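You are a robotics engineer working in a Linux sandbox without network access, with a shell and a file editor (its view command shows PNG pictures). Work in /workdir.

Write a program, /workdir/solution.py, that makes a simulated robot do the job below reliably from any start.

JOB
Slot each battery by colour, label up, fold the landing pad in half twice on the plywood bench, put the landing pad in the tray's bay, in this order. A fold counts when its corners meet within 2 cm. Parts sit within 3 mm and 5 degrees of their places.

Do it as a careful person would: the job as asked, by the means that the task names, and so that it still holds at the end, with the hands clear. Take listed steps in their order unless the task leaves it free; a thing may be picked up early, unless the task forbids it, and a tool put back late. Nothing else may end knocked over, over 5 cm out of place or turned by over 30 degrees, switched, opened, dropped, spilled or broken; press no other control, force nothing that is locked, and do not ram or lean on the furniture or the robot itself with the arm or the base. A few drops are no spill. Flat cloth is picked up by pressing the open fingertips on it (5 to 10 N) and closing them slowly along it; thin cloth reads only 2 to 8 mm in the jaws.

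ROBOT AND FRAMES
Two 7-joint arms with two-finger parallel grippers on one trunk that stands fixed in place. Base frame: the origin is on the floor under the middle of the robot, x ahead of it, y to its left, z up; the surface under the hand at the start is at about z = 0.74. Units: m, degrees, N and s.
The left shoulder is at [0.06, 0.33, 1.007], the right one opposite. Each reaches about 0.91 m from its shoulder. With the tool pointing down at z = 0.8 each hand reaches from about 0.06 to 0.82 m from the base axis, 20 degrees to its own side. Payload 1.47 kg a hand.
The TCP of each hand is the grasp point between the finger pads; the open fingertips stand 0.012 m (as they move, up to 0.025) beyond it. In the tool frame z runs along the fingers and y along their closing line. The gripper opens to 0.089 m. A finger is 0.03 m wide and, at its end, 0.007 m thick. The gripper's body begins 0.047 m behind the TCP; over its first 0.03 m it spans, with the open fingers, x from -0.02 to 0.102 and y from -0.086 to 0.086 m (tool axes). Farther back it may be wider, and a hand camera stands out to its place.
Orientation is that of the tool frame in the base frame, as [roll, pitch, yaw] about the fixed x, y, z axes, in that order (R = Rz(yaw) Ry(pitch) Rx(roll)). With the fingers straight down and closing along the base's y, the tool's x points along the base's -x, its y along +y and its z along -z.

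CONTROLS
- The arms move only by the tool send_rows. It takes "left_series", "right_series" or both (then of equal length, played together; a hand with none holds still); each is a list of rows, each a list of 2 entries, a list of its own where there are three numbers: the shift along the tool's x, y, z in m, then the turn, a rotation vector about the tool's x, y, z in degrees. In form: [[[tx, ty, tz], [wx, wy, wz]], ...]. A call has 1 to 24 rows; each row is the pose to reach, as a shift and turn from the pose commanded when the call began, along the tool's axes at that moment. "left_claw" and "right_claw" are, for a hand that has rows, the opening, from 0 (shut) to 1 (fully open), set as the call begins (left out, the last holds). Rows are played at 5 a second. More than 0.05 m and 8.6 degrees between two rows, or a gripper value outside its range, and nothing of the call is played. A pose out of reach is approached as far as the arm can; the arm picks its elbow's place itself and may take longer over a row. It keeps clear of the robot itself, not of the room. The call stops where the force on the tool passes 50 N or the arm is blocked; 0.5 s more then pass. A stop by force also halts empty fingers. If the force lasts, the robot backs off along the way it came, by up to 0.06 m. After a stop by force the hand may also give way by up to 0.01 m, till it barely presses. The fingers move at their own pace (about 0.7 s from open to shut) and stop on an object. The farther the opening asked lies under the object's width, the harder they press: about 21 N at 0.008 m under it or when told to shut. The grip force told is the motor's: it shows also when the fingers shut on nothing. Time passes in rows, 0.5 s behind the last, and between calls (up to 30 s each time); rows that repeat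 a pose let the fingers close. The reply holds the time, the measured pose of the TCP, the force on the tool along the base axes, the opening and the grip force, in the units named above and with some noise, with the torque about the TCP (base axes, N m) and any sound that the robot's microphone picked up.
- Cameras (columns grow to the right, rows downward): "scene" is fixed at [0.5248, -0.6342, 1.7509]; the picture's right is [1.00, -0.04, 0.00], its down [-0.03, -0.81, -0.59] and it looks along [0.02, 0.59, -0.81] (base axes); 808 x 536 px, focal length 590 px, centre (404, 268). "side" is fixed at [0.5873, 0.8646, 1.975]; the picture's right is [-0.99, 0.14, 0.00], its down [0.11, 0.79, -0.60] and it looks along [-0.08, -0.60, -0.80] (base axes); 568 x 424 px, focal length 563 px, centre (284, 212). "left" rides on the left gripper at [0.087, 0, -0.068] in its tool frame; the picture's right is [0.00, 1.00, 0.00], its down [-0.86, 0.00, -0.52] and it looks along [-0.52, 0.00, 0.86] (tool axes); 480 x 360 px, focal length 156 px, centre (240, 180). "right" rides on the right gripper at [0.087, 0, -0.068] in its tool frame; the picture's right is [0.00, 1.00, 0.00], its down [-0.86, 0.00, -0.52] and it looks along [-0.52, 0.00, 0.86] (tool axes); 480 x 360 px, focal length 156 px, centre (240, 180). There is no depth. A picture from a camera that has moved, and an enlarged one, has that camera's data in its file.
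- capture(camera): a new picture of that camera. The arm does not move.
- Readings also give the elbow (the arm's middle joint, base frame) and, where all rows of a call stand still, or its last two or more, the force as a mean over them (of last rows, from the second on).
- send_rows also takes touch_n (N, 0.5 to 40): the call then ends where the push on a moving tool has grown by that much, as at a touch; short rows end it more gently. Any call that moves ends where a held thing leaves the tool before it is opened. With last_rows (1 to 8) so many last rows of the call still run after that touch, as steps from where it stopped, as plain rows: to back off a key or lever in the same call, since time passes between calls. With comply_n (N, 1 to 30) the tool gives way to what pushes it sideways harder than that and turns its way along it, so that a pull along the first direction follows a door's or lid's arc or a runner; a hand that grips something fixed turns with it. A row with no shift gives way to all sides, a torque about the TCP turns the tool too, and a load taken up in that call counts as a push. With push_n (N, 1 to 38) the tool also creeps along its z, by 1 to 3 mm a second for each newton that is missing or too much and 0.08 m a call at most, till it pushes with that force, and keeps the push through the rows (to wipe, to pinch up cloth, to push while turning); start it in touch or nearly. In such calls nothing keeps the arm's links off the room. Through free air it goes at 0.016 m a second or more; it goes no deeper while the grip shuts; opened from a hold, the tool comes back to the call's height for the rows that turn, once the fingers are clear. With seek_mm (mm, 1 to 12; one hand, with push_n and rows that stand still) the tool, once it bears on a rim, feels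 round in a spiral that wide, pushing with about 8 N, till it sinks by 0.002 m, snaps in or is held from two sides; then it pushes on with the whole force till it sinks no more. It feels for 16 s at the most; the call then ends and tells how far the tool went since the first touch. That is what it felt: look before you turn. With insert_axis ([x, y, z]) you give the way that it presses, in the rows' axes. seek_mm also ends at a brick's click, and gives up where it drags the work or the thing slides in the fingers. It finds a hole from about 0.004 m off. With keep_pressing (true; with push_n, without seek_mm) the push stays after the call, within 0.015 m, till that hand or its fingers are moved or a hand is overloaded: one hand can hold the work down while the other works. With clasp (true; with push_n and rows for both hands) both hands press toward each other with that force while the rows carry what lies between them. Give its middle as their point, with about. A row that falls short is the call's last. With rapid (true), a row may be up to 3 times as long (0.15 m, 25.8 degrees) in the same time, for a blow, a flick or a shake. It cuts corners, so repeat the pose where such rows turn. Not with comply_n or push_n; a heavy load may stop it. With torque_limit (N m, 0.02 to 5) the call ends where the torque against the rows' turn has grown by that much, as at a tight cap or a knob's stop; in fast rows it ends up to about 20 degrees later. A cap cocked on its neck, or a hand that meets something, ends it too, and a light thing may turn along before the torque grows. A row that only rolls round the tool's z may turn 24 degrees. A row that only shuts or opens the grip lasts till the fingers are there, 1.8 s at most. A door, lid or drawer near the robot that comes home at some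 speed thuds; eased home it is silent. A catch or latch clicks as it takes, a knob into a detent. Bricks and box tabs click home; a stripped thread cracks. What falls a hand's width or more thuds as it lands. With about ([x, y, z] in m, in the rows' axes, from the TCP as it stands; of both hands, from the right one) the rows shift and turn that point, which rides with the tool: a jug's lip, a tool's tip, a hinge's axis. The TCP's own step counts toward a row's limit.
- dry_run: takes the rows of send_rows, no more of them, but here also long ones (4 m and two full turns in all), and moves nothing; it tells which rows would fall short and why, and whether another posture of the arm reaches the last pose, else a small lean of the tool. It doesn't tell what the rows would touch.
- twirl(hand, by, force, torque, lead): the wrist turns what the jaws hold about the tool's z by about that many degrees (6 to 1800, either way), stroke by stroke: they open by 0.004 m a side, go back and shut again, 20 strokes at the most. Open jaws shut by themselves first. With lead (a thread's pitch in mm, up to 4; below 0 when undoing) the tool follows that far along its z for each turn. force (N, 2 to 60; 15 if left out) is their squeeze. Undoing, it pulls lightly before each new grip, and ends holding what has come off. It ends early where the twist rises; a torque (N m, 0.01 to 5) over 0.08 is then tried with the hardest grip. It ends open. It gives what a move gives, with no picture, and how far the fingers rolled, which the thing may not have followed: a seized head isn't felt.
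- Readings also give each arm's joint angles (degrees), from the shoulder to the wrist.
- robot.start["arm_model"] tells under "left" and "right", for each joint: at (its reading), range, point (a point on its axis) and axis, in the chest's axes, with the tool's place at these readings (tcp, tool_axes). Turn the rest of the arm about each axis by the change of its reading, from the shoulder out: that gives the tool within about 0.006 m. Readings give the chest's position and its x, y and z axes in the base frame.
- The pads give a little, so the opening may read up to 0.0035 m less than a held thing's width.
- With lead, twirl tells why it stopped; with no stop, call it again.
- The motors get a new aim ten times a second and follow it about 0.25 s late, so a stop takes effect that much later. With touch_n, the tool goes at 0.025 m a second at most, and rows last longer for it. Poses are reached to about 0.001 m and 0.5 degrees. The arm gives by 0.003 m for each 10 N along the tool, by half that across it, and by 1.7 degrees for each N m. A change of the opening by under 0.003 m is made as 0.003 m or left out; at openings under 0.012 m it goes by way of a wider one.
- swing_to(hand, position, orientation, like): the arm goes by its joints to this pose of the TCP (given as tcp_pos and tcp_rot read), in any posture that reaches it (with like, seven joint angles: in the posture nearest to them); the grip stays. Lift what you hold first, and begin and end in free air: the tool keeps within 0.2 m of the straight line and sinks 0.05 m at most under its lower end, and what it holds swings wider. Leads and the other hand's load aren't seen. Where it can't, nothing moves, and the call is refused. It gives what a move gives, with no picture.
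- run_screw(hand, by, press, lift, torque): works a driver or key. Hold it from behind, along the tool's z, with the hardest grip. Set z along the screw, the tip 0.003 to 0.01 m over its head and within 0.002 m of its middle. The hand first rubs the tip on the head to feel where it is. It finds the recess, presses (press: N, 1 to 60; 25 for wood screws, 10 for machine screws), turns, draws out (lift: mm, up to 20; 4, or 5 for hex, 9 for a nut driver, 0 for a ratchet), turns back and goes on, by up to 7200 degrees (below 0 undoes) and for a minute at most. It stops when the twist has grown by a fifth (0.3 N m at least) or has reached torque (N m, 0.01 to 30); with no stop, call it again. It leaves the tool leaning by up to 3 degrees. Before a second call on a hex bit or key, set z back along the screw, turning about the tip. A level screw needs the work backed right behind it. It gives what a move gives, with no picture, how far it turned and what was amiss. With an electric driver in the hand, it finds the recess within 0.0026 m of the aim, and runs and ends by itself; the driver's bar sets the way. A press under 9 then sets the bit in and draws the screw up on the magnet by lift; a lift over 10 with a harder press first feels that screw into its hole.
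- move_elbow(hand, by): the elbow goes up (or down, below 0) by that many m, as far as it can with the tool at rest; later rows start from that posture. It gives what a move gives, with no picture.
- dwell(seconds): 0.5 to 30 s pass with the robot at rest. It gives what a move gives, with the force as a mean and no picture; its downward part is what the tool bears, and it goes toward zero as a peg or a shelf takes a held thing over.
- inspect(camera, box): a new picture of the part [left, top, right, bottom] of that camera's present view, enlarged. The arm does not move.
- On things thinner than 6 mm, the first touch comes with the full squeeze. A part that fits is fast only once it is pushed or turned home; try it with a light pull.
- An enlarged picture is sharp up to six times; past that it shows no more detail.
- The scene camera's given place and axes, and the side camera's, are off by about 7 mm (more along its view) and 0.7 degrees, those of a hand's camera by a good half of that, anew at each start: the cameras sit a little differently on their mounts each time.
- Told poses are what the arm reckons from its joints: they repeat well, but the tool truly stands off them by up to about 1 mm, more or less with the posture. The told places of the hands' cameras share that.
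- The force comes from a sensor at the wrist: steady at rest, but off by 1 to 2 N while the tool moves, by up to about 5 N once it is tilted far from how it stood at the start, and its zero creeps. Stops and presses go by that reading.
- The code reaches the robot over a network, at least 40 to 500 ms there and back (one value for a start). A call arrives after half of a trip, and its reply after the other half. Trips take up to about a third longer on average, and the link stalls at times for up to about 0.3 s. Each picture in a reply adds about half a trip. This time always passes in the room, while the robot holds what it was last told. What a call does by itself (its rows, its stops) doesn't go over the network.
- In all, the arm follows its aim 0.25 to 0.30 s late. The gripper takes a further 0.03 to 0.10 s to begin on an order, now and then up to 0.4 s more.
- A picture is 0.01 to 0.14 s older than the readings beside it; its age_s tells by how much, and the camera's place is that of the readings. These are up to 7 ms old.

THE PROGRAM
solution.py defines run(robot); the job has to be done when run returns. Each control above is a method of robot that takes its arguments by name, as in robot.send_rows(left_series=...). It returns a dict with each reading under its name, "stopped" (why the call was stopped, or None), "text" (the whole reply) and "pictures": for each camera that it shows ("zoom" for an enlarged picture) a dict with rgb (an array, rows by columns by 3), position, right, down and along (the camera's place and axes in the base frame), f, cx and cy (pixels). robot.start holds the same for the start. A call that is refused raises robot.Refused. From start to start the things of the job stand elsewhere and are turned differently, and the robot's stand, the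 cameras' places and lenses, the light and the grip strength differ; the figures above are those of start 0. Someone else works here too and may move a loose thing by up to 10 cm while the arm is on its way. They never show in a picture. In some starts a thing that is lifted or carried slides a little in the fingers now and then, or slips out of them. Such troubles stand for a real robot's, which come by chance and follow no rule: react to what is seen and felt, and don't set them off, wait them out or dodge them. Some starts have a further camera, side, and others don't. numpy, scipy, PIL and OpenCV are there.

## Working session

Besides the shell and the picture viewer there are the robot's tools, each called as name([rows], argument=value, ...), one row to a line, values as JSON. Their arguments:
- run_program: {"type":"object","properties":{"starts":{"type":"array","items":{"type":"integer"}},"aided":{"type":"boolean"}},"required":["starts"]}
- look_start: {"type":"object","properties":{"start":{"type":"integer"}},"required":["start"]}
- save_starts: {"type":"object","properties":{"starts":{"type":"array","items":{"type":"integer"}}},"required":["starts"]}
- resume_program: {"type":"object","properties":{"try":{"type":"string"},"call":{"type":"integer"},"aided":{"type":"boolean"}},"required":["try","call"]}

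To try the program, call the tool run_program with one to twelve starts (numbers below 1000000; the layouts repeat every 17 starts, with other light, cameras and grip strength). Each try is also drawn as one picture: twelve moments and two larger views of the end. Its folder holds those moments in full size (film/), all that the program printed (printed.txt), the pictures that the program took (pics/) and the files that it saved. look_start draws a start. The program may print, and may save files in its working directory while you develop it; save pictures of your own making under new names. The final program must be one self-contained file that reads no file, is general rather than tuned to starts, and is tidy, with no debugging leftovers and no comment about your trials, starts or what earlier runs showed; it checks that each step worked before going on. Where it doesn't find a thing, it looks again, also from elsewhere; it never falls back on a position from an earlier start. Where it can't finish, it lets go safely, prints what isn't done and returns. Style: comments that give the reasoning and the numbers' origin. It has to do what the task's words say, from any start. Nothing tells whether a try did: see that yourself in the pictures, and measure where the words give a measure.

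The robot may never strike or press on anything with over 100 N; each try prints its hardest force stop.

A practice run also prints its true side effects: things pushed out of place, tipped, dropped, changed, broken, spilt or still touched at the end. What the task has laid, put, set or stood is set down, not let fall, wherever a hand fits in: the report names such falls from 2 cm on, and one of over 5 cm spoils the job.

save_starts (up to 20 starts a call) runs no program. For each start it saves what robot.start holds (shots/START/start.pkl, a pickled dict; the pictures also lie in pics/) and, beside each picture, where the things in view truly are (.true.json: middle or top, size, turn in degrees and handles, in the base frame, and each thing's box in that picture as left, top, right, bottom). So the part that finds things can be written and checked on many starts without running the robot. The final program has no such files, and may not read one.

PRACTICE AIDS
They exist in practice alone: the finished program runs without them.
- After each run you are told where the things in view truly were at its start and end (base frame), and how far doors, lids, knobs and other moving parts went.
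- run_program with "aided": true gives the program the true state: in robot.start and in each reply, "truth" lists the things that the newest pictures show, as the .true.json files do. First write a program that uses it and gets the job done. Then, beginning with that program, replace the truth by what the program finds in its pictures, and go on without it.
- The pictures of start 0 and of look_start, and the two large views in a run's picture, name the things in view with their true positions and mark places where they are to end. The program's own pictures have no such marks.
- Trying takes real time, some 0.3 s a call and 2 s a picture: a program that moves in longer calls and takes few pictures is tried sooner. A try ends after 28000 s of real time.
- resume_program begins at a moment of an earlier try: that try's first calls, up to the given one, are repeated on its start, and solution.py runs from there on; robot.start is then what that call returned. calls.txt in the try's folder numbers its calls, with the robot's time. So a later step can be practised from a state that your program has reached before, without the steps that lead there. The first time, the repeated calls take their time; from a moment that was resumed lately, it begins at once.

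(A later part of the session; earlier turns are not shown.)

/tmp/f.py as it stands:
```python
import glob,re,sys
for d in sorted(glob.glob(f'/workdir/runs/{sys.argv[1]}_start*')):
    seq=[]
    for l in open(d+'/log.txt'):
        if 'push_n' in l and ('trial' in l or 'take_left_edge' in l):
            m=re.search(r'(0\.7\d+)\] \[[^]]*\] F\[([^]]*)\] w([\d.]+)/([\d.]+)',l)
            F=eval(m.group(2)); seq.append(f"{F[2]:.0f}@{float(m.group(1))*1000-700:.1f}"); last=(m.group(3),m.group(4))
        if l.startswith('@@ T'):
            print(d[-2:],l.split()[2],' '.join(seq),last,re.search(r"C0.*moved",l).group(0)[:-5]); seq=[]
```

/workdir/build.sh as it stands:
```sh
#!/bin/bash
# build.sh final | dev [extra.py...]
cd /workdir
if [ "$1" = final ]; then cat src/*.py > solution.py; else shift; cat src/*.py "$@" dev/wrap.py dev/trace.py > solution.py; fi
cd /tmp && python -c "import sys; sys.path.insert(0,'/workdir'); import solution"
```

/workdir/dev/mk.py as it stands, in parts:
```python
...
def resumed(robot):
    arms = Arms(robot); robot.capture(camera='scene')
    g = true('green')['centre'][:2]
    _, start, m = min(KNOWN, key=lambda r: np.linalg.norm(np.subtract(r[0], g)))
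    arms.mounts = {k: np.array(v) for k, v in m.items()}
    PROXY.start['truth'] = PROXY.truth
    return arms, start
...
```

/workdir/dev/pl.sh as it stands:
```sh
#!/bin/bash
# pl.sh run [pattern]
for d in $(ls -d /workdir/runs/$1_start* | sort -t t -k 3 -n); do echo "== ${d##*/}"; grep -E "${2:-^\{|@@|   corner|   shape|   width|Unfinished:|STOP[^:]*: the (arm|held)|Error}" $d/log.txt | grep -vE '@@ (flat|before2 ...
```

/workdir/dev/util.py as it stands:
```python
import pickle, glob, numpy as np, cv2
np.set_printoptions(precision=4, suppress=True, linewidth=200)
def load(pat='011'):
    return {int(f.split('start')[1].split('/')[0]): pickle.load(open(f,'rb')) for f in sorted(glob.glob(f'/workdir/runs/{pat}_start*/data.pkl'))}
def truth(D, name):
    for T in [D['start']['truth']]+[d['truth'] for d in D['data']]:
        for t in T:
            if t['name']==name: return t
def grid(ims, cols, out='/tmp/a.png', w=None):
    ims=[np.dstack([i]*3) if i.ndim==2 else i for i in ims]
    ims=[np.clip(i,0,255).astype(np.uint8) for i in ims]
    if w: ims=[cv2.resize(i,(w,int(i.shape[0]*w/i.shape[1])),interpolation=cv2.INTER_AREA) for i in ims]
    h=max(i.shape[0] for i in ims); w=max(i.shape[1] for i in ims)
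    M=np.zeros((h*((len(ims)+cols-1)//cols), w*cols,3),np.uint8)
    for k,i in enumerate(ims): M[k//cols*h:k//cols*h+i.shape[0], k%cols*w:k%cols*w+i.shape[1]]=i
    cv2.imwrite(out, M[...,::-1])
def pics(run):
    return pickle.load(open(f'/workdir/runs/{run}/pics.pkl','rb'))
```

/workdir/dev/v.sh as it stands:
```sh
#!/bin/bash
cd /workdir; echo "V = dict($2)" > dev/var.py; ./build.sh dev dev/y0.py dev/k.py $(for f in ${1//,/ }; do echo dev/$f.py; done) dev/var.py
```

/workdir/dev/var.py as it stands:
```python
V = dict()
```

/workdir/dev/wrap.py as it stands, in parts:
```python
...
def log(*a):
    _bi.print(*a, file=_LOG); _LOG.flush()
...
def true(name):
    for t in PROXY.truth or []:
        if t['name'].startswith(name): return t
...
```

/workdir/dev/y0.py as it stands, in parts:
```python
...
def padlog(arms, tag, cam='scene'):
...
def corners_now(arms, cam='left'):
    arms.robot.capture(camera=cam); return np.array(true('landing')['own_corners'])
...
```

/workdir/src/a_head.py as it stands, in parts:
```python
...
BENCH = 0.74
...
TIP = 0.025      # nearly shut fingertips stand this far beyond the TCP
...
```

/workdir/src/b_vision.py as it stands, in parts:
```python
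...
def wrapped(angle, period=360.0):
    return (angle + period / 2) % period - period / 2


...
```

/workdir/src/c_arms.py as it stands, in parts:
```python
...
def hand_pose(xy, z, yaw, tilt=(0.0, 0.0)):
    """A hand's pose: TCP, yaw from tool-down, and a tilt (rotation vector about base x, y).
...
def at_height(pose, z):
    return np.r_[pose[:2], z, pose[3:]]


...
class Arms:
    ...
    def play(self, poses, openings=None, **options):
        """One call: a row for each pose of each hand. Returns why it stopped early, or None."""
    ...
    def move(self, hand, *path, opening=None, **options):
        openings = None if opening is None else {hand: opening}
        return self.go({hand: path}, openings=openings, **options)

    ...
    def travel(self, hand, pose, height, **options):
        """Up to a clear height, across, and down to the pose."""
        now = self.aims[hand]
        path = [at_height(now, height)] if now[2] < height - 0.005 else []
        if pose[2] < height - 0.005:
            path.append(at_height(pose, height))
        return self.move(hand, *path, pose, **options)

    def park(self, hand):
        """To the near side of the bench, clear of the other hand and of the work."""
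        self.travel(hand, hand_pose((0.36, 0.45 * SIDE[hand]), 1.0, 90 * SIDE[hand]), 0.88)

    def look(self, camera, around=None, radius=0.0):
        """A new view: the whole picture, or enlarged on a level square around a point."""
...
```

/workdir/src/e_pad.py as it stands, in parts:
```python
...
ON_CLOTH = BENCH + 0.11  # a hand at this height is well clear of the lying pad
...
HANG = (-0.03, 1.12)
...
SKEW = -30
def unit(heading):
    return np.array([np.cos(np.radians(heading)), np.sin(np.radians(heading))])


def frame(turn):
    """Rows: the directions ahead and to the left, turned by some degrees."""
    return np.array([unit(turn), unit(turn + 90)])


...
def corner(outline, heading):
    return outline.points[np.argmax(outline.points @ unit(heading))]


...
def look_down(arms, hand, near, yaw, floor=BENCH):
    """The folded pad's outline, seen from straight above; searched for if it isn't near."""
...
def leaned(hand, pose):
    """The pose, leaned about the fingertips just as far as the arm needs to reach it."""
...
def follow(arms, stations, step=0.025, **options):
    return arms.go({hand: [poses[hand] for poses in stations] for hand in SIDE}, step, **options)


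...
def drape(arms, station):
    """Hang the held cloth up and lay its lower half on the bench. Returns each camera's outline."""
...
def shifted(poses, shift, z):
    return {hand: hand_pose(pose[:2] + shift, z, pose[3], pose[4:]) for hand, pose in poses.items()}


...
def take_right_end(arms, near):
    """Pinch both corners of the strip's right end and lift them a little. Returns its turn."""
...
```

```bash
cd /workdir && for s in 18 23 27 31 33; do grep -B1 "@@ fold_toward" runs/042_start$s/log.txt | head -1 | cut -c1-40; done; cat > dev/z5.py <<'EOF'
def top(arms, tag):
    padlog(arms, tag); log('@@    top', true('landing')['top_z'])
def crease_pats(arms, strip):
    turn = SKEW + wrapped(strip.turn - SKEW, 90); x, y = frame(turn)
    a, b = corner(strip, turn - 45), corner(strip, turn + 45)
    arms.park('left')
    for k, t in enumerate(V.get('ts', (0.5, 0.68, 0.32, 0.86, 0.14))):
        p = a + t * (b - a) - V.get('inside', 0.004) * x
        pose = leaned('right', hand_pose(p, BENCH + TIP + 0.003, turn - 90))
        up = at_height(pose, pose[2] + 0.025)
        if k == 0: arms.travel('right', up, ON_CLOTH, opening=0)
        else: arms.move('right', up)
        arms.move('right', pose, step=0.012)
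        arms.play({'right': [pose] * 2}, push_n=V.get('force', 8)); arms.aims['right'][2] = arms.pose('right')[2]
        arms.move('right', up, step=0.03)
def DEV(robot):
    arms, start = resumed(robot)
    C = corners_now(arms); d, n = frame(SKEW); near = C[:, :2].mean(axis=0) + 0.0825 * d
    top(arms, 'start')
    arms.travel("right", hand_pose(near + 0.22 * unit(SKEW - 30), 0.9, SKEW - 180), ON_CLOTH)
    strip = look_down(arms, "left", near, SKEW)
    if V.get('pats', 1): crease_pats(arms, strip); top(arms, 'pressed'); arms.look('right', np.r_[near, BENCH], 0.15)
    turn = take_right_end(arms, near)
    poses, (x, y) = dict(arms.aims), frame(turn)
    def station(left, z): return shifted(poses, (left - 0.03) * y, z)
    follow(arms, [station(0.1, 0.95)], 0.035)
    for k in range(V.get('n', 3)):
        follow(arms, [station(*HANG)], 0.035); padlog(arms, 'hang')
        drape(arms, station)
EOF
dev/v.sh z5 ""
```

```text
#33 capture {'camera': 'scene'} [padlog<
#33 capture {'camera': 'scene'} [padlog<
#33 capture {'camera': 'scene'} [padlog<
#33 capture {'camera': 'scene'} [padlog<
#33 capture {'camera': 'scene'} [padlog<
```

resume_program(try="042_start31", call=32, aided=true)

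```text
start 31: the program ran to its end; ended at 163 s after 77 calls; force stops 0; side effects: landing pad is still touched; picture: runs/043_start31/film.png
truly, at the start (base frame, m): green flight pack middle [0.667, -0.139, 0.756], turned -65.0 degrees; pink flight pack middle [0.577, -0.002, 0.756], turned -84.0 degrees; white flight pack middle [0.567, -0.124, 0.756], turned -118.0 degrees; blue flight pack middle [0.652, -0.018, 0.756], turned -95.0 degrees; landing pad middle [0.6, 0.225, 0.741], its own corners [[0.468, 0.414, 0.741], [0.416, 0.091, 0.741], [0.743, 0.043, 0.741], [0.661, 0.239, 0.741]], 88% lying open; plywood bench top [0.625, -0.275, 0.74], turned -90.0 degrees; tray's bay top [0.714, -0.4, 0.744], turned -90.0 degrees; grey field tray middle [0.67, -0.4, 0.758], turned -90.0 degrees
truly, at the end (base frame, m): green flight pack middle [0.667, -0.139, 0.756], turned -65.0 degrees; pink flight pack middle [0.577, -0.002, 0.756], turned -84.0 degrees; white flight pack middle [0.567, -0.124, 0.756], turned -118.0 degrees; blue flight pack middle [0.652, -0.018, 0.756], turned -95.0 degrees; landing pad middle [0.412, 0.047, 0.77], its own corners [[0.275, -0.018, 0.748], [0.356, 0.099, 0.848], [0.353, 0.101, 0.845], [0.285, -0.031, 0.743]], 31% lying open; plywood bench top [0.625, -0.275, 0.74], turned -90.0 degrees; tray's bay top [0.714, -0.4, 0.744], turned -90.0 degrees
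```

```bash
cd /workdir && W=150 dev/pl.sh 043; grep inspect runs/043*/log.txt | cut -c1-110; python - <<'EOF'
import sys; sys.path.insert(0,'/workdir/dev')
from util import *
P=pics('042_start18'); ns=[n for n in P if 'left_behind' in P[n]['where'] and 'spine' in P[n]['where']]
Q=pics('043_start31'); ms=[n for n in Q if Q[n]['where']=='look' or 'corner_near' in Q[n]['where']]
grid([P[n]['pic']['rgb'] for n in ns[:3]]+[Q[n]['pic']['rgb'] for n in (ms[1],ms[3],ms[5])],3,w=480)
EOF
```

```text
== 043_start31
@@ start C1-C2 [9,4,1] C0-C3 [9,2,1] C3-C2 [14,337,0] C2 [250,-50,741] pairs 10 10 open 0.52
@@    top 0.755
@@ pressed C1-C2 [7,4,1] C0-C3 [6,4,0] C3-C2 [13,340,0] C2 [258,-59,741] pairs 8 7 open 0.52
@@    top 0.754
   shape [0.4157 0.0447] [0.1766 0.3437] -32.8 0.947 True
   width 0.0044 0.006
   width left_behind False 0.004
@@ take_right_end C1-C2 [4,0,3] C0-C3 [2,2,0] C3-C2 [2,291,-46] C2 [276,-28,787] pairs 5 3 open 0.45
@@ hang C1-C2 [4,0,3] C0-C3 [-1,8,3] C3-C2 [-2,-6,-315] C2 [245,-79,1093] pairs 5 8 open 0.05
@@ drape C1-C2 [4,0,3] C0-C3 [-13,7,6] C3-C2 [5,-155,-101] C2 [352,102,844] pairs 5 16 open 0.32
@@ hang C1-C2 [4,0,3] C0-C3 [-5,20,2] C3-C2 [1,-24,-314] C2 [245,-80,1094] pairs 5 21 open 0.05
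@@ drape C1-C2 [3,-1,4] C0-C3 [-14,7,5] C3-C2 [5,-153,-101] C2 [353,101,844] pairs 5 17 open 0.31
@@ hang C1-C2 [4,0,4] C0-C3 [-2,19,3] C3-C2 [-1,10,-315] C2 [246,-81,1094] pairs 5 19 open 0.05
@@ drape C1-C2 [4,0,3] C0-C3 [-15,6,5] C3-C2 [7,-148,-102] C2 [353,101,845] pairs 5 17 open 0.31
#30 inspect {'camera': 'right', 'box': [0, 0, 480, 360]} [look<DEV]
#36 inspect {'camera': 'left', 'box': [141, 89, 301, 209]} [look<corner_near<take_right_end<DEV]
#38 inspect {'camera': 'right', 'box': [172, 91, 334, 213]} [look<corner_near<take_right_end<DEV]
#48 inspect {'camera': 'left', 'box': [0, 0, 428, 321]} [look<left_behind<left_behind<take_right_end<DEV]Traceback (most recent call last):
  File "<stdin>", line 5, in <module>
IndexError: list index out of range
```

View /tmp/a.png

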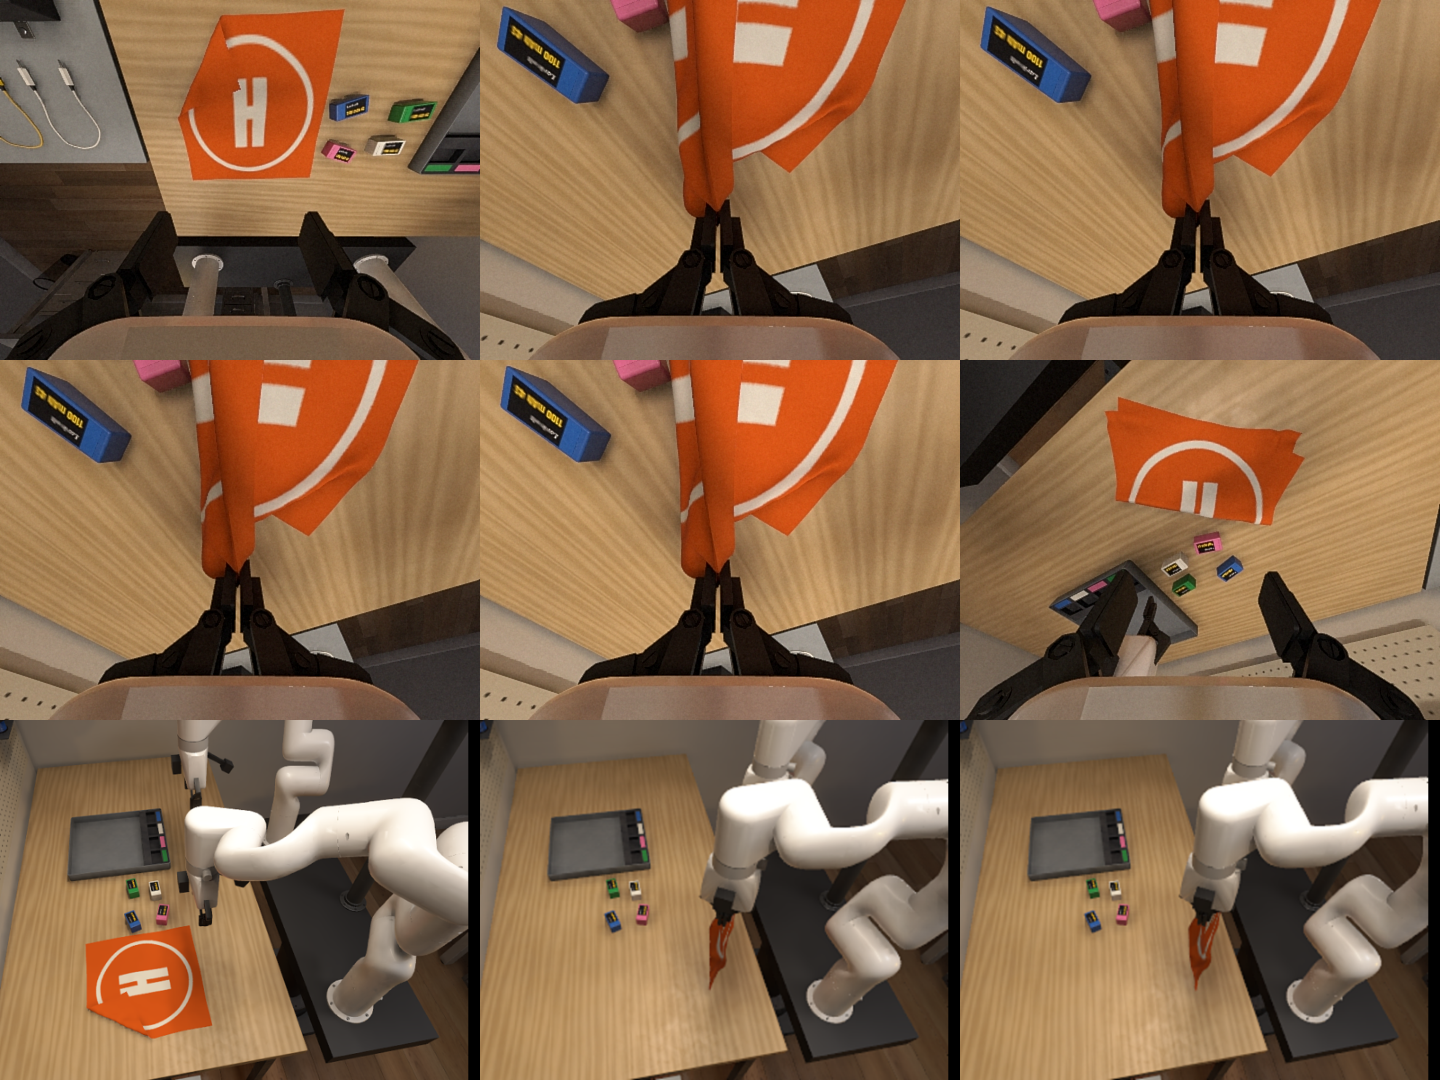

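```bash
cd /workdir && ls && wc -l src/*.py dev/*.py && cat src/e_pad.py
```

```text
build.sh
dev
log.txt
pics
runs
shots
solution.py
src
start0
    41 src/a_head.py
   230 src/b_vision.py
   178 src/c_arms.py
   294 src/d_packs.py
   444 src/e_pad.py
    12 src/f_main.py
   162 dev/base.py
    26 dev/e1.py
    27 dev/e2.py
    17 dev/e3.py
    23 dev/e4.py
    14 dev/e5.py
    24 dev/e6.py
    28 dev/e7.py
    10 dev/k.py
    10 dev/last.py
    38 dev/lay.py
    18 dev/mk.py
    14 dev/mont.py
   245 dev/p0.py
     9 dev/show.py
    23 dev/trace.py
    18 dev/util.py
    52 dev/v0.py
     1 dev/var.py
    43 dev/wrap.py
    85 dev/x1.py
    17 dev/x2.py
    35 dev/x3.py
    19 dev/x4.py
    62 dev/y0.py
     2 dev/y1.py
    45 dev/y2.py
    22 dev/y3.py
    10 dev/y4.py
    50 dev/y5.py
    14 dev/y6.py
    17 dev/y7.py
    44 dev/y8.py
     1 dev/y8d.py
     8 dev/y9.py
     1 dev/z1.py
    22 dev/z2.py
    50 dev/z3.py
    51 dev/z4.py
    29 dev/z5.py
  2585 total
# ---------------------------------------------------------------- the landing pad

Outline = namedtuple("Outline", "points middle size turn area")

PAD = 0.33
PINCH = 0.04            # opening for a pinch; wider ones bunch the cloth and jam in the jaws
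ONE_PLY = 0.0008        # empty jaws read 0, and about 2 mm for each ply
ON_CLOTH = BENCH + 0.11  # a hand at this height is well clear of the lying pad
# Places of the left camera, 0.38 m over the bench, from which to see the pad's near edge.
PAD_SURVEY = [(0.68, 0.2), (0.6, 0.3), (0.7, 0.38), (0.68, 0.02), (0.5, 0.15)]
# The hanging pad is drawn away from the robot as it touches down (x, z of the hands), so that
# its hem trails flat and isn't folded under; then the hands come back over the lying part.
HANG = (-0.03, 1.12)
DRAPE = [(-0.01, 1.09), (0.11, 1.035), (0.29, 0.855), (0.23, 0.875), (0.18, 0.87)]
SKEW = -30


def unit(heading):
    return np.array([np.cos(np.radians(heading)), np.sin(np.radians(heading))])


def frame(turn):
    """Rows: the directions ahead and to the left, turned by some degrees."""
    return np.array([unit(turn), unit(turn + 90)])


def turn_of(left, right):
    """By how much the line between two points is turned from the base's y axis."""
    return np.degrees(np.arctan2(*(left - right)[::-1])) - 90


def outline_in(view, floor=BENCH):
    """The largest orange patch, laid on a floor; None if there is none."""
    rgb, points = view.plan(np.array([0, 0, floor + 0.001, 0, 0]), (0.2, 1.0), (-0.8, 0.7), 0.0015)
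    # The chroma of plywood is about (0.2, -0.35), that of the pad (0.9, -1.2).
    c = chroma(rgb)
    orange = (c[..., 0] > 0.52) & (c[..., 1] < -0.55) & (rgb[..., 0] > 60)
    white = (c[..., 1] > -0.16) & (rgb[..., 2] > 135)
    # No white print is over 45 mm from orange; growing the mask bridges its blurred border.
    mask = np.uint8(orange | white & (cv2.dilate(np.uint8(orange), np.ones((61, 61))) > 0))
    parts = cv2.connectedComponents(cv2.dilate(mask, np.ones((7, 7))))[1] * mask
    counts = np.bincount(parts.ravel(), minlength=2)[1:]
    if counts.max() < 200:
        return None
    points = points[parts == 1 + counts.argmax()][:, :2]
    hull = cv2.convexHull(points.astype(np.float32))
    middle, _, angle = cv2.minAreaRect(hull)
    turn = wrapped(angle, 90)
    return Outline(points, np.array(middle), np.ptp(points @ frame(turn).T, axis=0), turn,
                   cv2.contourArea(hull))


def corner(outline, heading):
    return outline.points[np.argmax(outline.points @ unit(heading))]


def corner_near(arms, hand, expected, heading):
    """A corner of the pad, in an enlarged picture; None if it isn't about where expected."""
    outline = outline_in(arms.look(hand, np.r_[expected, BENCH], 0.05))
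    if outline is not None:
        near = outline.points[np.abs(outline.points - expected).max(axis=1) < 0.045]
        if len(near):
            seen = corner(outline._replace(points=near), heading)
            if np.linalg.norm(seen - expected) < 0.025:
                return seen
    return None


def has_shape(outline, size):
    """A full rectangle of this size. Corners 2 cm apart would widen it by 1 cm or more."""
    return (np.abs(np.sort(outline.size) - np.sort(size)).max() < 0.025
            and outline.area > 0.85 * np.prod(outline.size))


def look_down(arms, hand, near, yaw, floor=BENCH):
    """The folded pad's outline, seen from straight above; searched for if it isn't near."""
    for spot in [near] + [np.subtract(place, (0.08, 0)) for place in PAD_SURVEY]:
        for _ in range(3):
            # The camera sees 40 degrees toward the fingers but only 18 the other way.
            place = np.r_[np.minimum(spot - 0.06 * unit(yaw), (0.76, 1)), BENCH + 0.33]
            arms.travel(hand, within_reach(hand, camera_at(place, yaw)), ON_CLOTH,
                        opening=FULL_OPENING)
            outline = outline_in(arms.look(hand), floor)
            if outline is None:
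                break
            if np.linalg.norm(outline.middle - spot) < 0.04:
                return outline
            spot = outline.middle
    raise Unfinished("I can't find the landing pad")


def press(arms, poses, width, force, rows=3):
    """Set the opening while the fingertips keep pressing on the cloth, at the poses' places."""
    paths = {}
    for hand, pose in poses.items():
        rise = tips_at(width) - tips_at(arms.width(hand))
        paths[hand] = [at_height(pose, arms.aims[hand][2] + rise)] * rows
    arms.play(paths, dict.fromkeys(poses, width), push_n=force)
    for hand in poses:
        arms.aims[hand][2] = arms.pose(hand)[2]


def tips_at(opening):
    """The fingers swing on links, so their tips go farther from the TCP as they close."""
    return np.interp(opening, (0.03, 0.06, FULL_OPENING), (TIP, 0.021, 0.013))


def pinch(arms, poses, opening, sweep=(0.0, 0.0), floor=BENCH, wad=0.0065):
    """Press the open fingertips on the cloth with 7 N and close them slowly.

    Meanwhile the hands shift by sweep: half the opening keeps one finger where it is. There is no
    step between 14 mm and shut, because the jaws reach narrow openings by way of wider ones.
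    """
    arms.go({hand: [at_height(pose, floor + tips_at(opening) + 0.005)]
             for hand, pose in poses.items()}, step=0.02, openings=dict.fromkeys(poses, opening))
    for width in np.r_[np.linspace(opening, 0.014, 1 + int(np.ceil((opening - 0.014) / 0.012))), 0]:
        shift = np.r_[np.multiply(sweep, 1 - width / opening), np.zeros(4)]
        ends = {hand: pose + shift for hand, pose in poses.items()}
        press(arms, ends, width, 7, rows=3 if width in (opening, 0) else 1)
    # Jaws that stop on a wad hold only the plies in it. Eased and shut again, they flatten it.
    for _ in range(3):
        jammed = {hand: pose for hand, pose in ends.items() if arms.width(hand) > wad}
        if jammed:
            press(arms, jammed, 0.014, 3, rows=2)
            press(arms, jammed, 0, 3)


def pat(arms, hand, xy, yaw, floor=BENCH):
    """Press the cloth flat at one place. Its plies rub, so it mostly stays down."""
    pose = leaned(hand, hand_pose(xy, floor + TIP, yaw))
    arms.travel(hand, at_height(pose, pose[2] + 0.035), pose[2] + 0.06, opening=0)
    arms.move(hand, pose, step=0.006, touch_n=3)
    arms.move(hand, at_height(pose, pose[2] + 0.06), step=0.02)


def leaned(hand, pose):
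    """The pose, leaned about the fingertips just as far as the arm needs to reach it."""
    heading = np.degrees(np.arctan2(*(pose[:2] - SHOULDER[hand])[::-1]))
    for lean in range(0, 40, 2):
        result = np.r_[pose[:4], leaning(lean, heading)]
        result[:3] += (0, 0, -TIP) - attitude(result).apply([0, 0, TIP])
        if overreach(hand, result) < 0:
            break
    return result


def abreast(left, right, z):
    """Both hands over two points, jaws closing across the line between them, cameras inward."""
    turn = turn_of(left, right)
    return {"left": hand_pose(left, z, 90 + turn), "right": hand_pose(right, z, turn - 90)}


def follow(arms, stations, step=0.025, **options):
    return arms.go({hand: [poses[hand] for poses in stations] for hand in SIDE}, step, **options)


def grips_at(corners, ahead, inward, z):
    """Both hands' poses, ahead of two corners (one distance for each hand) and inward of them."""
    x, y = frame(turn_of(*corners))
    return abreast(corners[0] + ahead[0] * x - inward * y, corners[1] + ahead[1] * x + inward * y, z)


def near_corners(arms):
    """The left and the right end of the spread pad's edge toward the robot."""
    for place in PAD_SURVEY:
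        arms.travel("left", camera_at(np.r_[place, BENCH + 0.38], 180), 1.0, opening=FULL_OPENING)
        outline = outline_in(arms.look("left"))
        if outline is not None:
            corners = corner(outline, 135), corner(outline, -135)
            if abs(np.linalg.norm(np.subtract(*corners)) - PAD) < 0.025:
                return corners
    raise Unfinished("I can't make out the landing pad's corners")


def draw_nearer(arms, corners):
    """Slide the pad toward the right arm by its right corner, along its diagonal to keep it flat."""
    heading = turn_of(*corners) - 135
    pose = hand_pose(corners[1] - 0.03 * unit(heading), BENCH + TIP + 0.004, 180)
    arms.travel("left", pose, ON_CLOTH, opening=0)
    arms.play({"left": [pose] * 3}, push_n=5)
    arms.aims["left"][2] = arms.pose("left")[2]
    arms.move("left", arms.aims["left"] + np.r_[0.1 * unit(heading), np.zeros(4)], step=0.01,
              push_n=5)
    arms.move("left", at_height(arms.pose("left"), ON_CLOTH))


def both_hold(arms):
    return min(arms.width(hand) for hand in SIDE) > ONE_PLY


def release(arms, hands, opening=0.035):
    """Let go of cloth that lies just under the fingertips, and lift the hands off it."""
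    arms.play({hand: [arms.aims[hand]] * 3 for hand in hands}, dict.fromkeys(hands, opening))
    arms.go({hand: [at_height(arms.aims[hand], ON_CLOTH)] for hand in hands}, step=0.02)


def take_near_corners(arms):
    """Pinch both near corners and lift them a little. Returns how far apart the hands are."""
    for _ in range(6):
        corners = near_corners(arms)
        if overreach("right", hand_pose(corners[1], BENCH + TIP, 0)) > -0.02:
            draw_nearer(arms, corners)
            continue
        follow(arms, [grips_at(corners, (0, 0), 0, z) for z in (0.9, 0.83)], 0.04,
               openings=dict.fromkeys(SIDE, PINCH))
        turn = turn_of(*corners)
        corners = [corner_near(arms, hand, expected, turn + 135 * SIDE[hand])
                   for hand, expected in zip(SIDE, corners)]
        if not any(seen is None for seen in corners):
            # The outer finger stands on the bench and scoops the edge up; the fingers' sides
            # are flush with the pad's sides.
            poses = grips_at(corners, (0.015, 0.015), 0.014, 0.8)
            follow(arms, [poses])
            pinch(arms, poses, PINCH)
            follow(arms, [poses], 0.02)
            if both_hold(arms):
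                return np.linalg.norm(poses["left"][:2] - poses["right"][:2])
            follow(arms, [grips_at(corners, (0.015, 0.015), 0.014, BENCH + 0.03)], 0.01)
            release(arms, SIDE)
        arms.park("right")
    raise Unfinished("I can't pick up the landing pad")


def drape(arms, station):
    """Hang the held cloth up and lay its lower half on the bench. Returns each camera's outline."""
    follow(arms, [station(*HANG)], 0.035)
    arms.robot.dwell(seconds=1)
    follow(arms, [station(*place) for place in DRAPE])
    outlines = [outline_in(arms.look(hand)) for hand in SIDE]
    if None in outlines or not both_hold(arms):
        raise Unfinished("the landing pad slipped")
    return outlines


def stations_from(hem, turn, span):
    """Both hands' poses, as a function of how far they are ahead of a hem and how high."""
    x, y = frame(turn)

    def station(ahead, z):
        poses = abreast(hem + ahead * x + span / 2 * y, hem + ahead * x - span / 2 * y, z)
        return {hand: leaned(hand, pose) for hand, pose in poses.items()}
    return station


def lies_straight(corners):
    """A corner that is turned under or pleated shortens the hem or sets it askew."""
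    return (abs(np.linalg.norm(np.subtract(*corners)) - PAD) < 0.01
            and abs(turn_of(*corners) - SKEW) < 2.5)


def fold_toward_robot(arms, hem):
    """The first fold. Returns the middle of the strip that it makes.

    The pad is hung up by its near corners, which also lets a turned-over corner fall open, draped
    on the bench with its lower hem's middle at hem, and the held corners are laid on the other two.
    """
    for tries_left in (3, 2, 1, 0):
        span = take_near_corners(arms)
        outlines = drape(arms, stations_from(hem, SKEW, span))
        # The held part is in the air and seems wider than it is; 150 degrees picks the lying corners.
        corners = [corner(outline, SKEW + 150 * SIDE[hand]) for hand, outline in zip(SIDE, outlines)]
        if lies_straight(corners) or not tries_left:
            break
        # A corner's own weight may not open an old crease, but the whole pad's does. So spread
        # it with the lower hem toward the robot, and take it by that hem the next time.
        station = stations_from(np.array([hem[0], 0.18]), 0, span)
        follow(arms, [station(*place) for place in [HANG] + DRAPE[:3] + [(0.33, 0.785)]])
        release(arms, SIDE)
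        arms.park("right")
    inward = (np.linalg.norm(np.subtract(*corners)) - span) / 2 - 0.003
    # The pinched hem stands up in the jaws, and falls out ahead of them as they open.
    ahead = np.array(LAND1)
    follow(arms, [grips_at(corners, ahead + 0.03, inward, 0.82),
                  grips_at(corners, ahead, inward, 0.79)])
    follow(arms, [grips_at(corners, ahead, inward, BENCH + TIP + 0.017)], 0.006)
    release(arms, SIDE)
    return np.mean(corners, axis=0) + PAD / 4 * unit(turn_of(*corners))


def hem_place(arms):
    """Where to lay the first fold: on the bench, yet near enough for the second one."""
    arms.travel("right", camera_at(np.array([0.42, -0.1, BENCH + 0.33]), -90), HOVER)
    rgb, points = arms.look("right").plan(np.array([0, 0, BENCH, 0, 0]), (0.12, 0.42), (-0.28, -0.04),
                                          0.004)
    arms.park("right")
    # Floor and stand are less than half as bright as plywood.
    profile = np.nanmedian(rgb[..., 1], axis=1)
    edge = points[np.flatnonzero(profile < 0.65 * np.nanmedian(profile[-25:])).max(initial=0), 0, 0]
    return np.array([edge + 0.04 + PAD / 2 * frame(SKEW)[1, 0], 0.1])


def astride(hem_corner, turn, z, span=0.135):
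    """Both hands at the strip's right end, jaws closing along it, cameras outward.

    They lean by 3 degrees, which brings the finger on the bench as low as the lower layer
    although the other finger stands on two layers.
    """
    x, y = frame(turn)
    first, tilt = hem_corner + 0.014 * x + 0.015 * y, leaning(3, turn + 90)
    return {"left": hand_pose(first, z, turn, tilt),
            "right": hand_pose(first + span * x, z, turn - 180, tilt)}


def shifted(poses, shift, z):
    return {hand: hand_pose(pose[:2] + shift, z, pose[3], pose[4:]) for hand, pose in poses.items()}


def left_behind(arms, hand, outward, floor=BENCH):
    """Whether a layer still lies on the floor beyond the jaws, which have drawn back from it."""
    outline = outline_in(arms.look(hand, arms.aims[hand], 0.08), floor)
    return outline is None or ((outline.points - arms.aims[hand][:2]) @ outward).max() > 0.02


def take_right_end(arms, near):
    """Pinch both corners of the strip's right end and lift them a little. Returns its turn."""
    for _ in range(5):
        arms.travel("right", hand_pose(near + 0.22 * unit(SKEW - 30), 0.9, SKEW - 180), ON_CLOTH)
        strip = look_down(arms, "left", near, SKEW)
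        near, turn = strip.middle, SKEW + wrapped(strip.turn - SKEW, 90)
        if not has_shape(strip, (PAD / 2, PAD + 0.015)):
            raise Unfinished("the landing pad doesn't lie as it should after the first fold")
        corners = [corner(strip, turn - 135), corner(strip, turn - 45)]
        follow(arms, [astride(corners[0], turn, 0.9), astride(corners[0], turn, 0.83)], 0.04,
               openings=dict.fromkeys(SIDE, PINCH))
        corners = [corner_near(arms, hand, expected, turn - 90 - 45 * SIDE[hand])
                   for hand, expected in zip(SIDE, corners)]
        if any(seen is None for seen in corners):
            continue
        turn = turn_of(*corners) - 90
        poses = astride(corners[0], turn, 0.79, np.linalg.norm(np.subtract(*corners)) - 0.028)
        y = unit(turn + 90)
        follow(arms, [poses])
        pinch(arms, poses, PINCH)
        follow(arms, [shifted(poses, 0.02 * y, 0.815)], 0.015)
        if both_hold(arms) and not left_behind(arms, "left", -y):
            return turn
        follow(arms, [shifted(poses, 0, BENCH + TIP + 0.01)], 0.01)
        release(arms, SIDE)
    raise Unfinished("I can't get hold of both layers of the landing pad")


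def fold_to_right(arms, near):
    """The second fold, made like the first but along the strip. Returns the middle of the pad."""
    turn = take_right_end(arms, near)
    poses, (x, y) = dict(arms.aims), frame(turn)

    def station(left, z):
        raised = shifted(poses, (left - 0.03) * y, z)
        return {hand: pose if overreach(hand, pose) < 0 else leaned(hand, pose)
                for hand, pose in raised.items()}

    follow(arms, [station(0.1, 0.95)], 0.035)
    target = corner(drape(arms, station)[0], turn - 120)
    shift = target + (0.014 + LAND2[0]) * x + LAND2[1] * y - poses["left"][:2]
    follow(arms, [shifted(poses, shift + 0.03 * y, 0.82), shifted(poses, shift, 0.79)])
    follow(arms, [shifted(poses, shift, BENCH + TIP + 0.017)], 0.006)
    release(arms, SIDE)
    arms.park("left")
    return target + PAD / 4 * (x + y)


def take_spine(arms, near, floor):
    """Pinch the middle of the second crease. Returns the pad's outline before the pinch.

    The inner finger pins the pad while the outer one sweeps all the layers up against it.
    """
    hand, opening = "right", W3
    for attempt in range(6):
        outline = look_down(arms, hand, near, -180, floor)
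        near, (x, y) = outline.middle, frame(outline.turn)
        if attempt == 0 and not has_shape(outline, (PAD / 2, PAD / 2)):
            raise Unfinished("the landing pad doesn't lie as it should after the second fold")
        along = near @ x + (-0.007, 0.008, -0.02)[attempt % 3]

        def grip(seen):
            edge = (seen.points[np.abs(seen.points @ x - along) < 0.015] @ y).max(initial=-1)
            return hand_pose(along * x + (edge + OUT2 - opening / 2) * y, floor + 0.08,
                             outline.turn - 180)

        arms.travel(hand, grip(outline), ON_CLOTH, opening=opening)
        close = outline_in(arms.look(hand, np.r_[grip(outline)[:2] + 0.03 * x, floor], 0.07), floor)
        if close is None or np.linalg.norm(
                corner(close, outline.turn + 45) - corner(outline, outline.turn + 45)) > 0.02:
            continue
        pose = grip(close)
        arms.move(hand, at_height(pose, floor + 0.06))
        pinch(arms, {hand: pose}, opening, -y * opening / 2, floor, 0.0085)
        low = arms.aims[hand]
        arms.move(hand, low + np.r_[-0.005 * y, 0.035, np.zeros(3)], step=0.015)
        if arms.width(hand) > ONE_PLY and not left_behind(arms, hand, y, floor):
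            return outline
        # Opening toward the edge strokes the cloth flat again.
        low = at_height(low, floor + TIP + 0.006)
        arms.move(hand, low, step=0.015)
        arms.move(hand, low + np.r_[opening * y, np.zeros(4)], step=0.01, opening=0.03)
    raise Unfinished("I can't get hold of all the landing pad's layers")


def lay_in_bay(arms, tray, near, floor=BENCH):
    """Carry the pad by its spine, and draw it into the bay so that it trails flat."""
    pad = take_spine(arms, near, floor)
    x, y = frame(tray.pose[3])
    start = arms.aims["right"]
    hanging = PAD / 2 - (W3 - OUT2)
    touch = BAY_FLOOR + TIP + hanging
    # High enough to clear the slotted packs, whose tops are 49 mm over the bench, by 35 mm.
    high = BENCH + 0.049 + 0.035 + TIP + hanging + 0.01
    yaw = tray.pose[3] - 180
    end = point_on(tray.pose, BAY_X)[:2] + (start[:2] - pad.middle) @ unit(pad.turn) * x
    end += (PAD / 4 - W3 / 2) * y

    def station(to_go, z):
        return leaned("right", hand_pose(end - to_go * y, z, yaw))

    arms.move("right", hand_pose(start[:2] - 0.6 * hanging * unit(pad.turn + 90), high, yaw),
              step=0.02)
    arms.move("right", station(0.17, high), step=0.03)
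    arms.move("right", station(0.17, touch + 0.025), station(0.1, touch - 0.015),
              station(0.02, 0.8), station(0, 0.782), step=0.02)
    release(arms, ["right"])


def lies_in_bay(tray, outline):
    x, y = ((outline.points - tray.pose[:2]) @ frame(tray.pose[3]).T).T
    return np.abs(x - BAY_X).max() < BAY[0] / 2 and np.abs(y).max() < BAY[1] / 2


def stow_pad(arms, tray, near):
    floor = BENCH
    for _ in range(3):
        tray = refind_tray(arms, tray)
        lay_in_bay(arms, tray, near, floor)
        tray = refind_tray(arms, tray)
        pad = look_down(arms, "right", point_on(tray.pose, BAY_X)[:2], -180, BAY_FLOOR)
        if lies_in_bay(tray, pad):
            x, y = frame(pad.turn)
            pat(arms, "right", corner(pad, pad.turn - 135) + 0.012 * (x + y), -180, BAY_FLOOR)
            return tray
        near = pad.middle
    raise Unfinished("the landing pad isn't in the bay")


LAND1, LAND2, OUT2, W3 = (0.034, 0.011), (0.0, 0.015), 0.007, 0.065
BAY_X, BAY = 0.208, (0.264, 0.302)
```

```bash
cd /workdir && cat src/f_main.py && cat dev/y0.py && cat dev/v.sh build.sh dev/pl.sh dev/z1.py
```

```text
def run(robot):
    arms = Arms(robot)
    try:
        arms.swing("left", hand_pose((0.36, 0.45), 1.0, 90))
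        tray = slot_packs(arms, find_tray(arms))
        near = fold_to_right(arms, fold_toward_robot(arms, hem_place(arms)))
        stow_pad(arms, tray, near)
        arms.park("right")
    except Unfinished as trouble:
        print("Not done:", trouble)
TRACE = []
def padlog(arms, tag, cam='scene'):
    if 'truth' not in PROXY.start: return
    arms.robot.capture(camera=cam)
    t = true('landing')
    if t is None: log('@@', tag, 'none'); return
    C = np.array(t['own_corners'])
    turn = 0 if C[2, 1] < -0.2 and C[2, 0] > 0.5 else SKEW
    r = lambda v: (1000 * np.r_[frame(turn) @ v[:2], v[2]]).round().astype(int).tolist()
    D = lambda a, b: round(1000 * np.linalg.norm(C[a] - C[b]))
    if D(2, 3) > 100: log('@@', tag, 'C1-C2', r(C[1] - C[2]), 'C0-C3', r(C[0] - C[3]), 'C3-C2', r(C[3] - C[2]), 'C2', (C[2] * 1000).round().astype(int).tolist(), 'pairs', D(1, 2), D(0, 3), 'open', t['lies_open'])
    else: log('@@', tag, *[f'C{k} {r(C[k] - C[2])}' for k in (1, 0, 3)], 'C2', (C[2] * 1000).round().astype(int).tolist(), 'MAX', max(D(a, b) for a in range(4) for b in range(4)), 'open', t['lies_open'], 'top', t['top_z'])
    return C
def _after(name):
    f = globals()[name]
    def w(arms, *a, **k):
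        if name == 'pat': padlog(arms, 'before_pat')
        r = f(arms, *a, **k); padlog(arms, name); return r
    globals()[name] = w
for _n in 'draw_nearer drape fold_toward_robot take_right_end fold_to_right take_spine pat'.split(): _after(_n)
_pinch = pinch
def pinch(arms, poses, *a, **k):
    _pinch(arms, poses, *a, **k); log('   width', *[arms.width(h) for h in poses])
_has = has_shape
def has_shape(o, size):
    r = _has(o, size); log('   shape', o.middle, o.size, round(o.turn, 1), round(o.area / np.prod(o.size), 3), r); return r
_lb = left_behind
def left_behind(arms, hand, *a):
    r = _lb(arms, hand, *a); log('   width left_behind', r, arms.width(hand)); return r
_hp = hem_place
def hem_place(arms):
    r = _hp(arms); log('@@ hem', r); return r
def layout():
    c = [t for t in PROXY.start['truth'] if t['name'].startswith('landing')][0]['centre'][:2]
    table = [[0.728,0.26],[0.607,0.151],[0.62,0.303],[0.607,0.132],[0.671,0.148],[0.617,0.171],[0.719,0.181],[0.699,0.296],[0.683,0.241],[0.697,0.206],[0.682,0.2],[0.626,0.127],[0.735,0.343],[0.696,0.274],[0.6,0.225],[0.697,0.306],[0.601,0.171]]
    return int(np.argmin(np.linalg.norm(np.array(table) - c, axis=1)))
def pad_only(robot):
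    globals().update(V)
    arms, start, tray = quick(robot)
    near = fold_to_right(arms, fold_toward_robot(arms, hem_place(arms)))
    stow_pad(arms, tray, near)
    arms.park('right')
_ls = lies_straight
def lies_straight(c):
    if 'truth' not in PROXY.start: return _ls(c)
    C = np.array(true('landing')['own_corners'])
    log('   corners', c, round(1000 * np.linalg.norm(c[0] - c[1])), round(turn_of(*c), 1), 'err', (1000 * (c[0] - C[3, :2])).round(), (1000 * (c[1] - C[2, :2])).round(), 'z', C[3, 2], C[2, 2]); return _ls(c)
def quick(robot):
    arms, start = resumed(robot)
    arms.swing("left", hand_pose((0.36, 0.45), 1.0, 90)); arms.swing("right", hand_pose((0.36, -0.35), 1.0, -90))
    t = true('grey')['centre']
    return arms, start, Tray(np.array([t[0] - 0.164, t[1], FOAM, 0, 0]), None)
def corners_now(arms, cam='left'):
    arms.robot.capture(camera=cam); return np.array(true('landing')['own_corners'])
def rel(arms, tag, turn=SKEW, cam='left', ref=2):
    C = corners_now(arms, cam)
    r = lambda v: (1000 * np.r_[frame(turn) @ v[:2], v[2]]).round().astype(int).tolist()
    log('@@', tag, *[f'C{k} {r(C[k] - C[ref])}' for k in (2, 1, 0, 3) if k != ref], 'hand', r(arms.pose('left')[:3] - C[ref]), 'ref', (C[ref] * 1000).round().astype(int).tolist(), 'open', true('landing')['lies_open'],
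        'max', round(1000 * max(np.linalg.norm(a - b) for a in C for b in C)))
    return C
def joints(arms, tag):
    log('@@ J', tag, *[(np.round(arms.reply[h + '_joint angles']).astype(int).tolist(), ((arms.pose(h) - arms.aims[h]) * [1e3, 1e3, 1e3, 1, 1, 1]).round().astype(int).tolist()) for h in SIDE], arms.reply['stopped'])
#!/bin/bash
cd /workdir; echo "V = dict($2)" > dev/var.py; ./build.sh dev dev/y0.py dev/k.py $(for f in ${1//,/ }; do echo dev/$f.py; done) dev/var.py
#!/bin/bash
# build.sh final | dev [extra.py...]
cd /workdir
if [ "$1" = final ]; then cat src/*.py > solution.py; else shift; cat src/*.py "$@" dev/wrap.py dev/trace.py > solution.py; fi
cd /tmp && python -c "import sys; sys.path.insert(0,'/workdir'); import solution"
#!/bin/bash
# pl.sh run [pattern]
for d in $(ls -d /workdir/runs/$1_start* | sort -t t -k 3 -n); do echo "== ${d##*/}"; grep -E "${2:-^\{|@@|   corner|   shape|   width|Unfinished:|STOP[^:]*: the (arm|held)|Error}" $d/log.txt | grep -vE '@@ (flat|before2)' | sed -E "s/ c \[[^]]*\]//; s/, /,/g; s/'//g" | cut -c1-${W:-170}; done
DEV = pad_only
```

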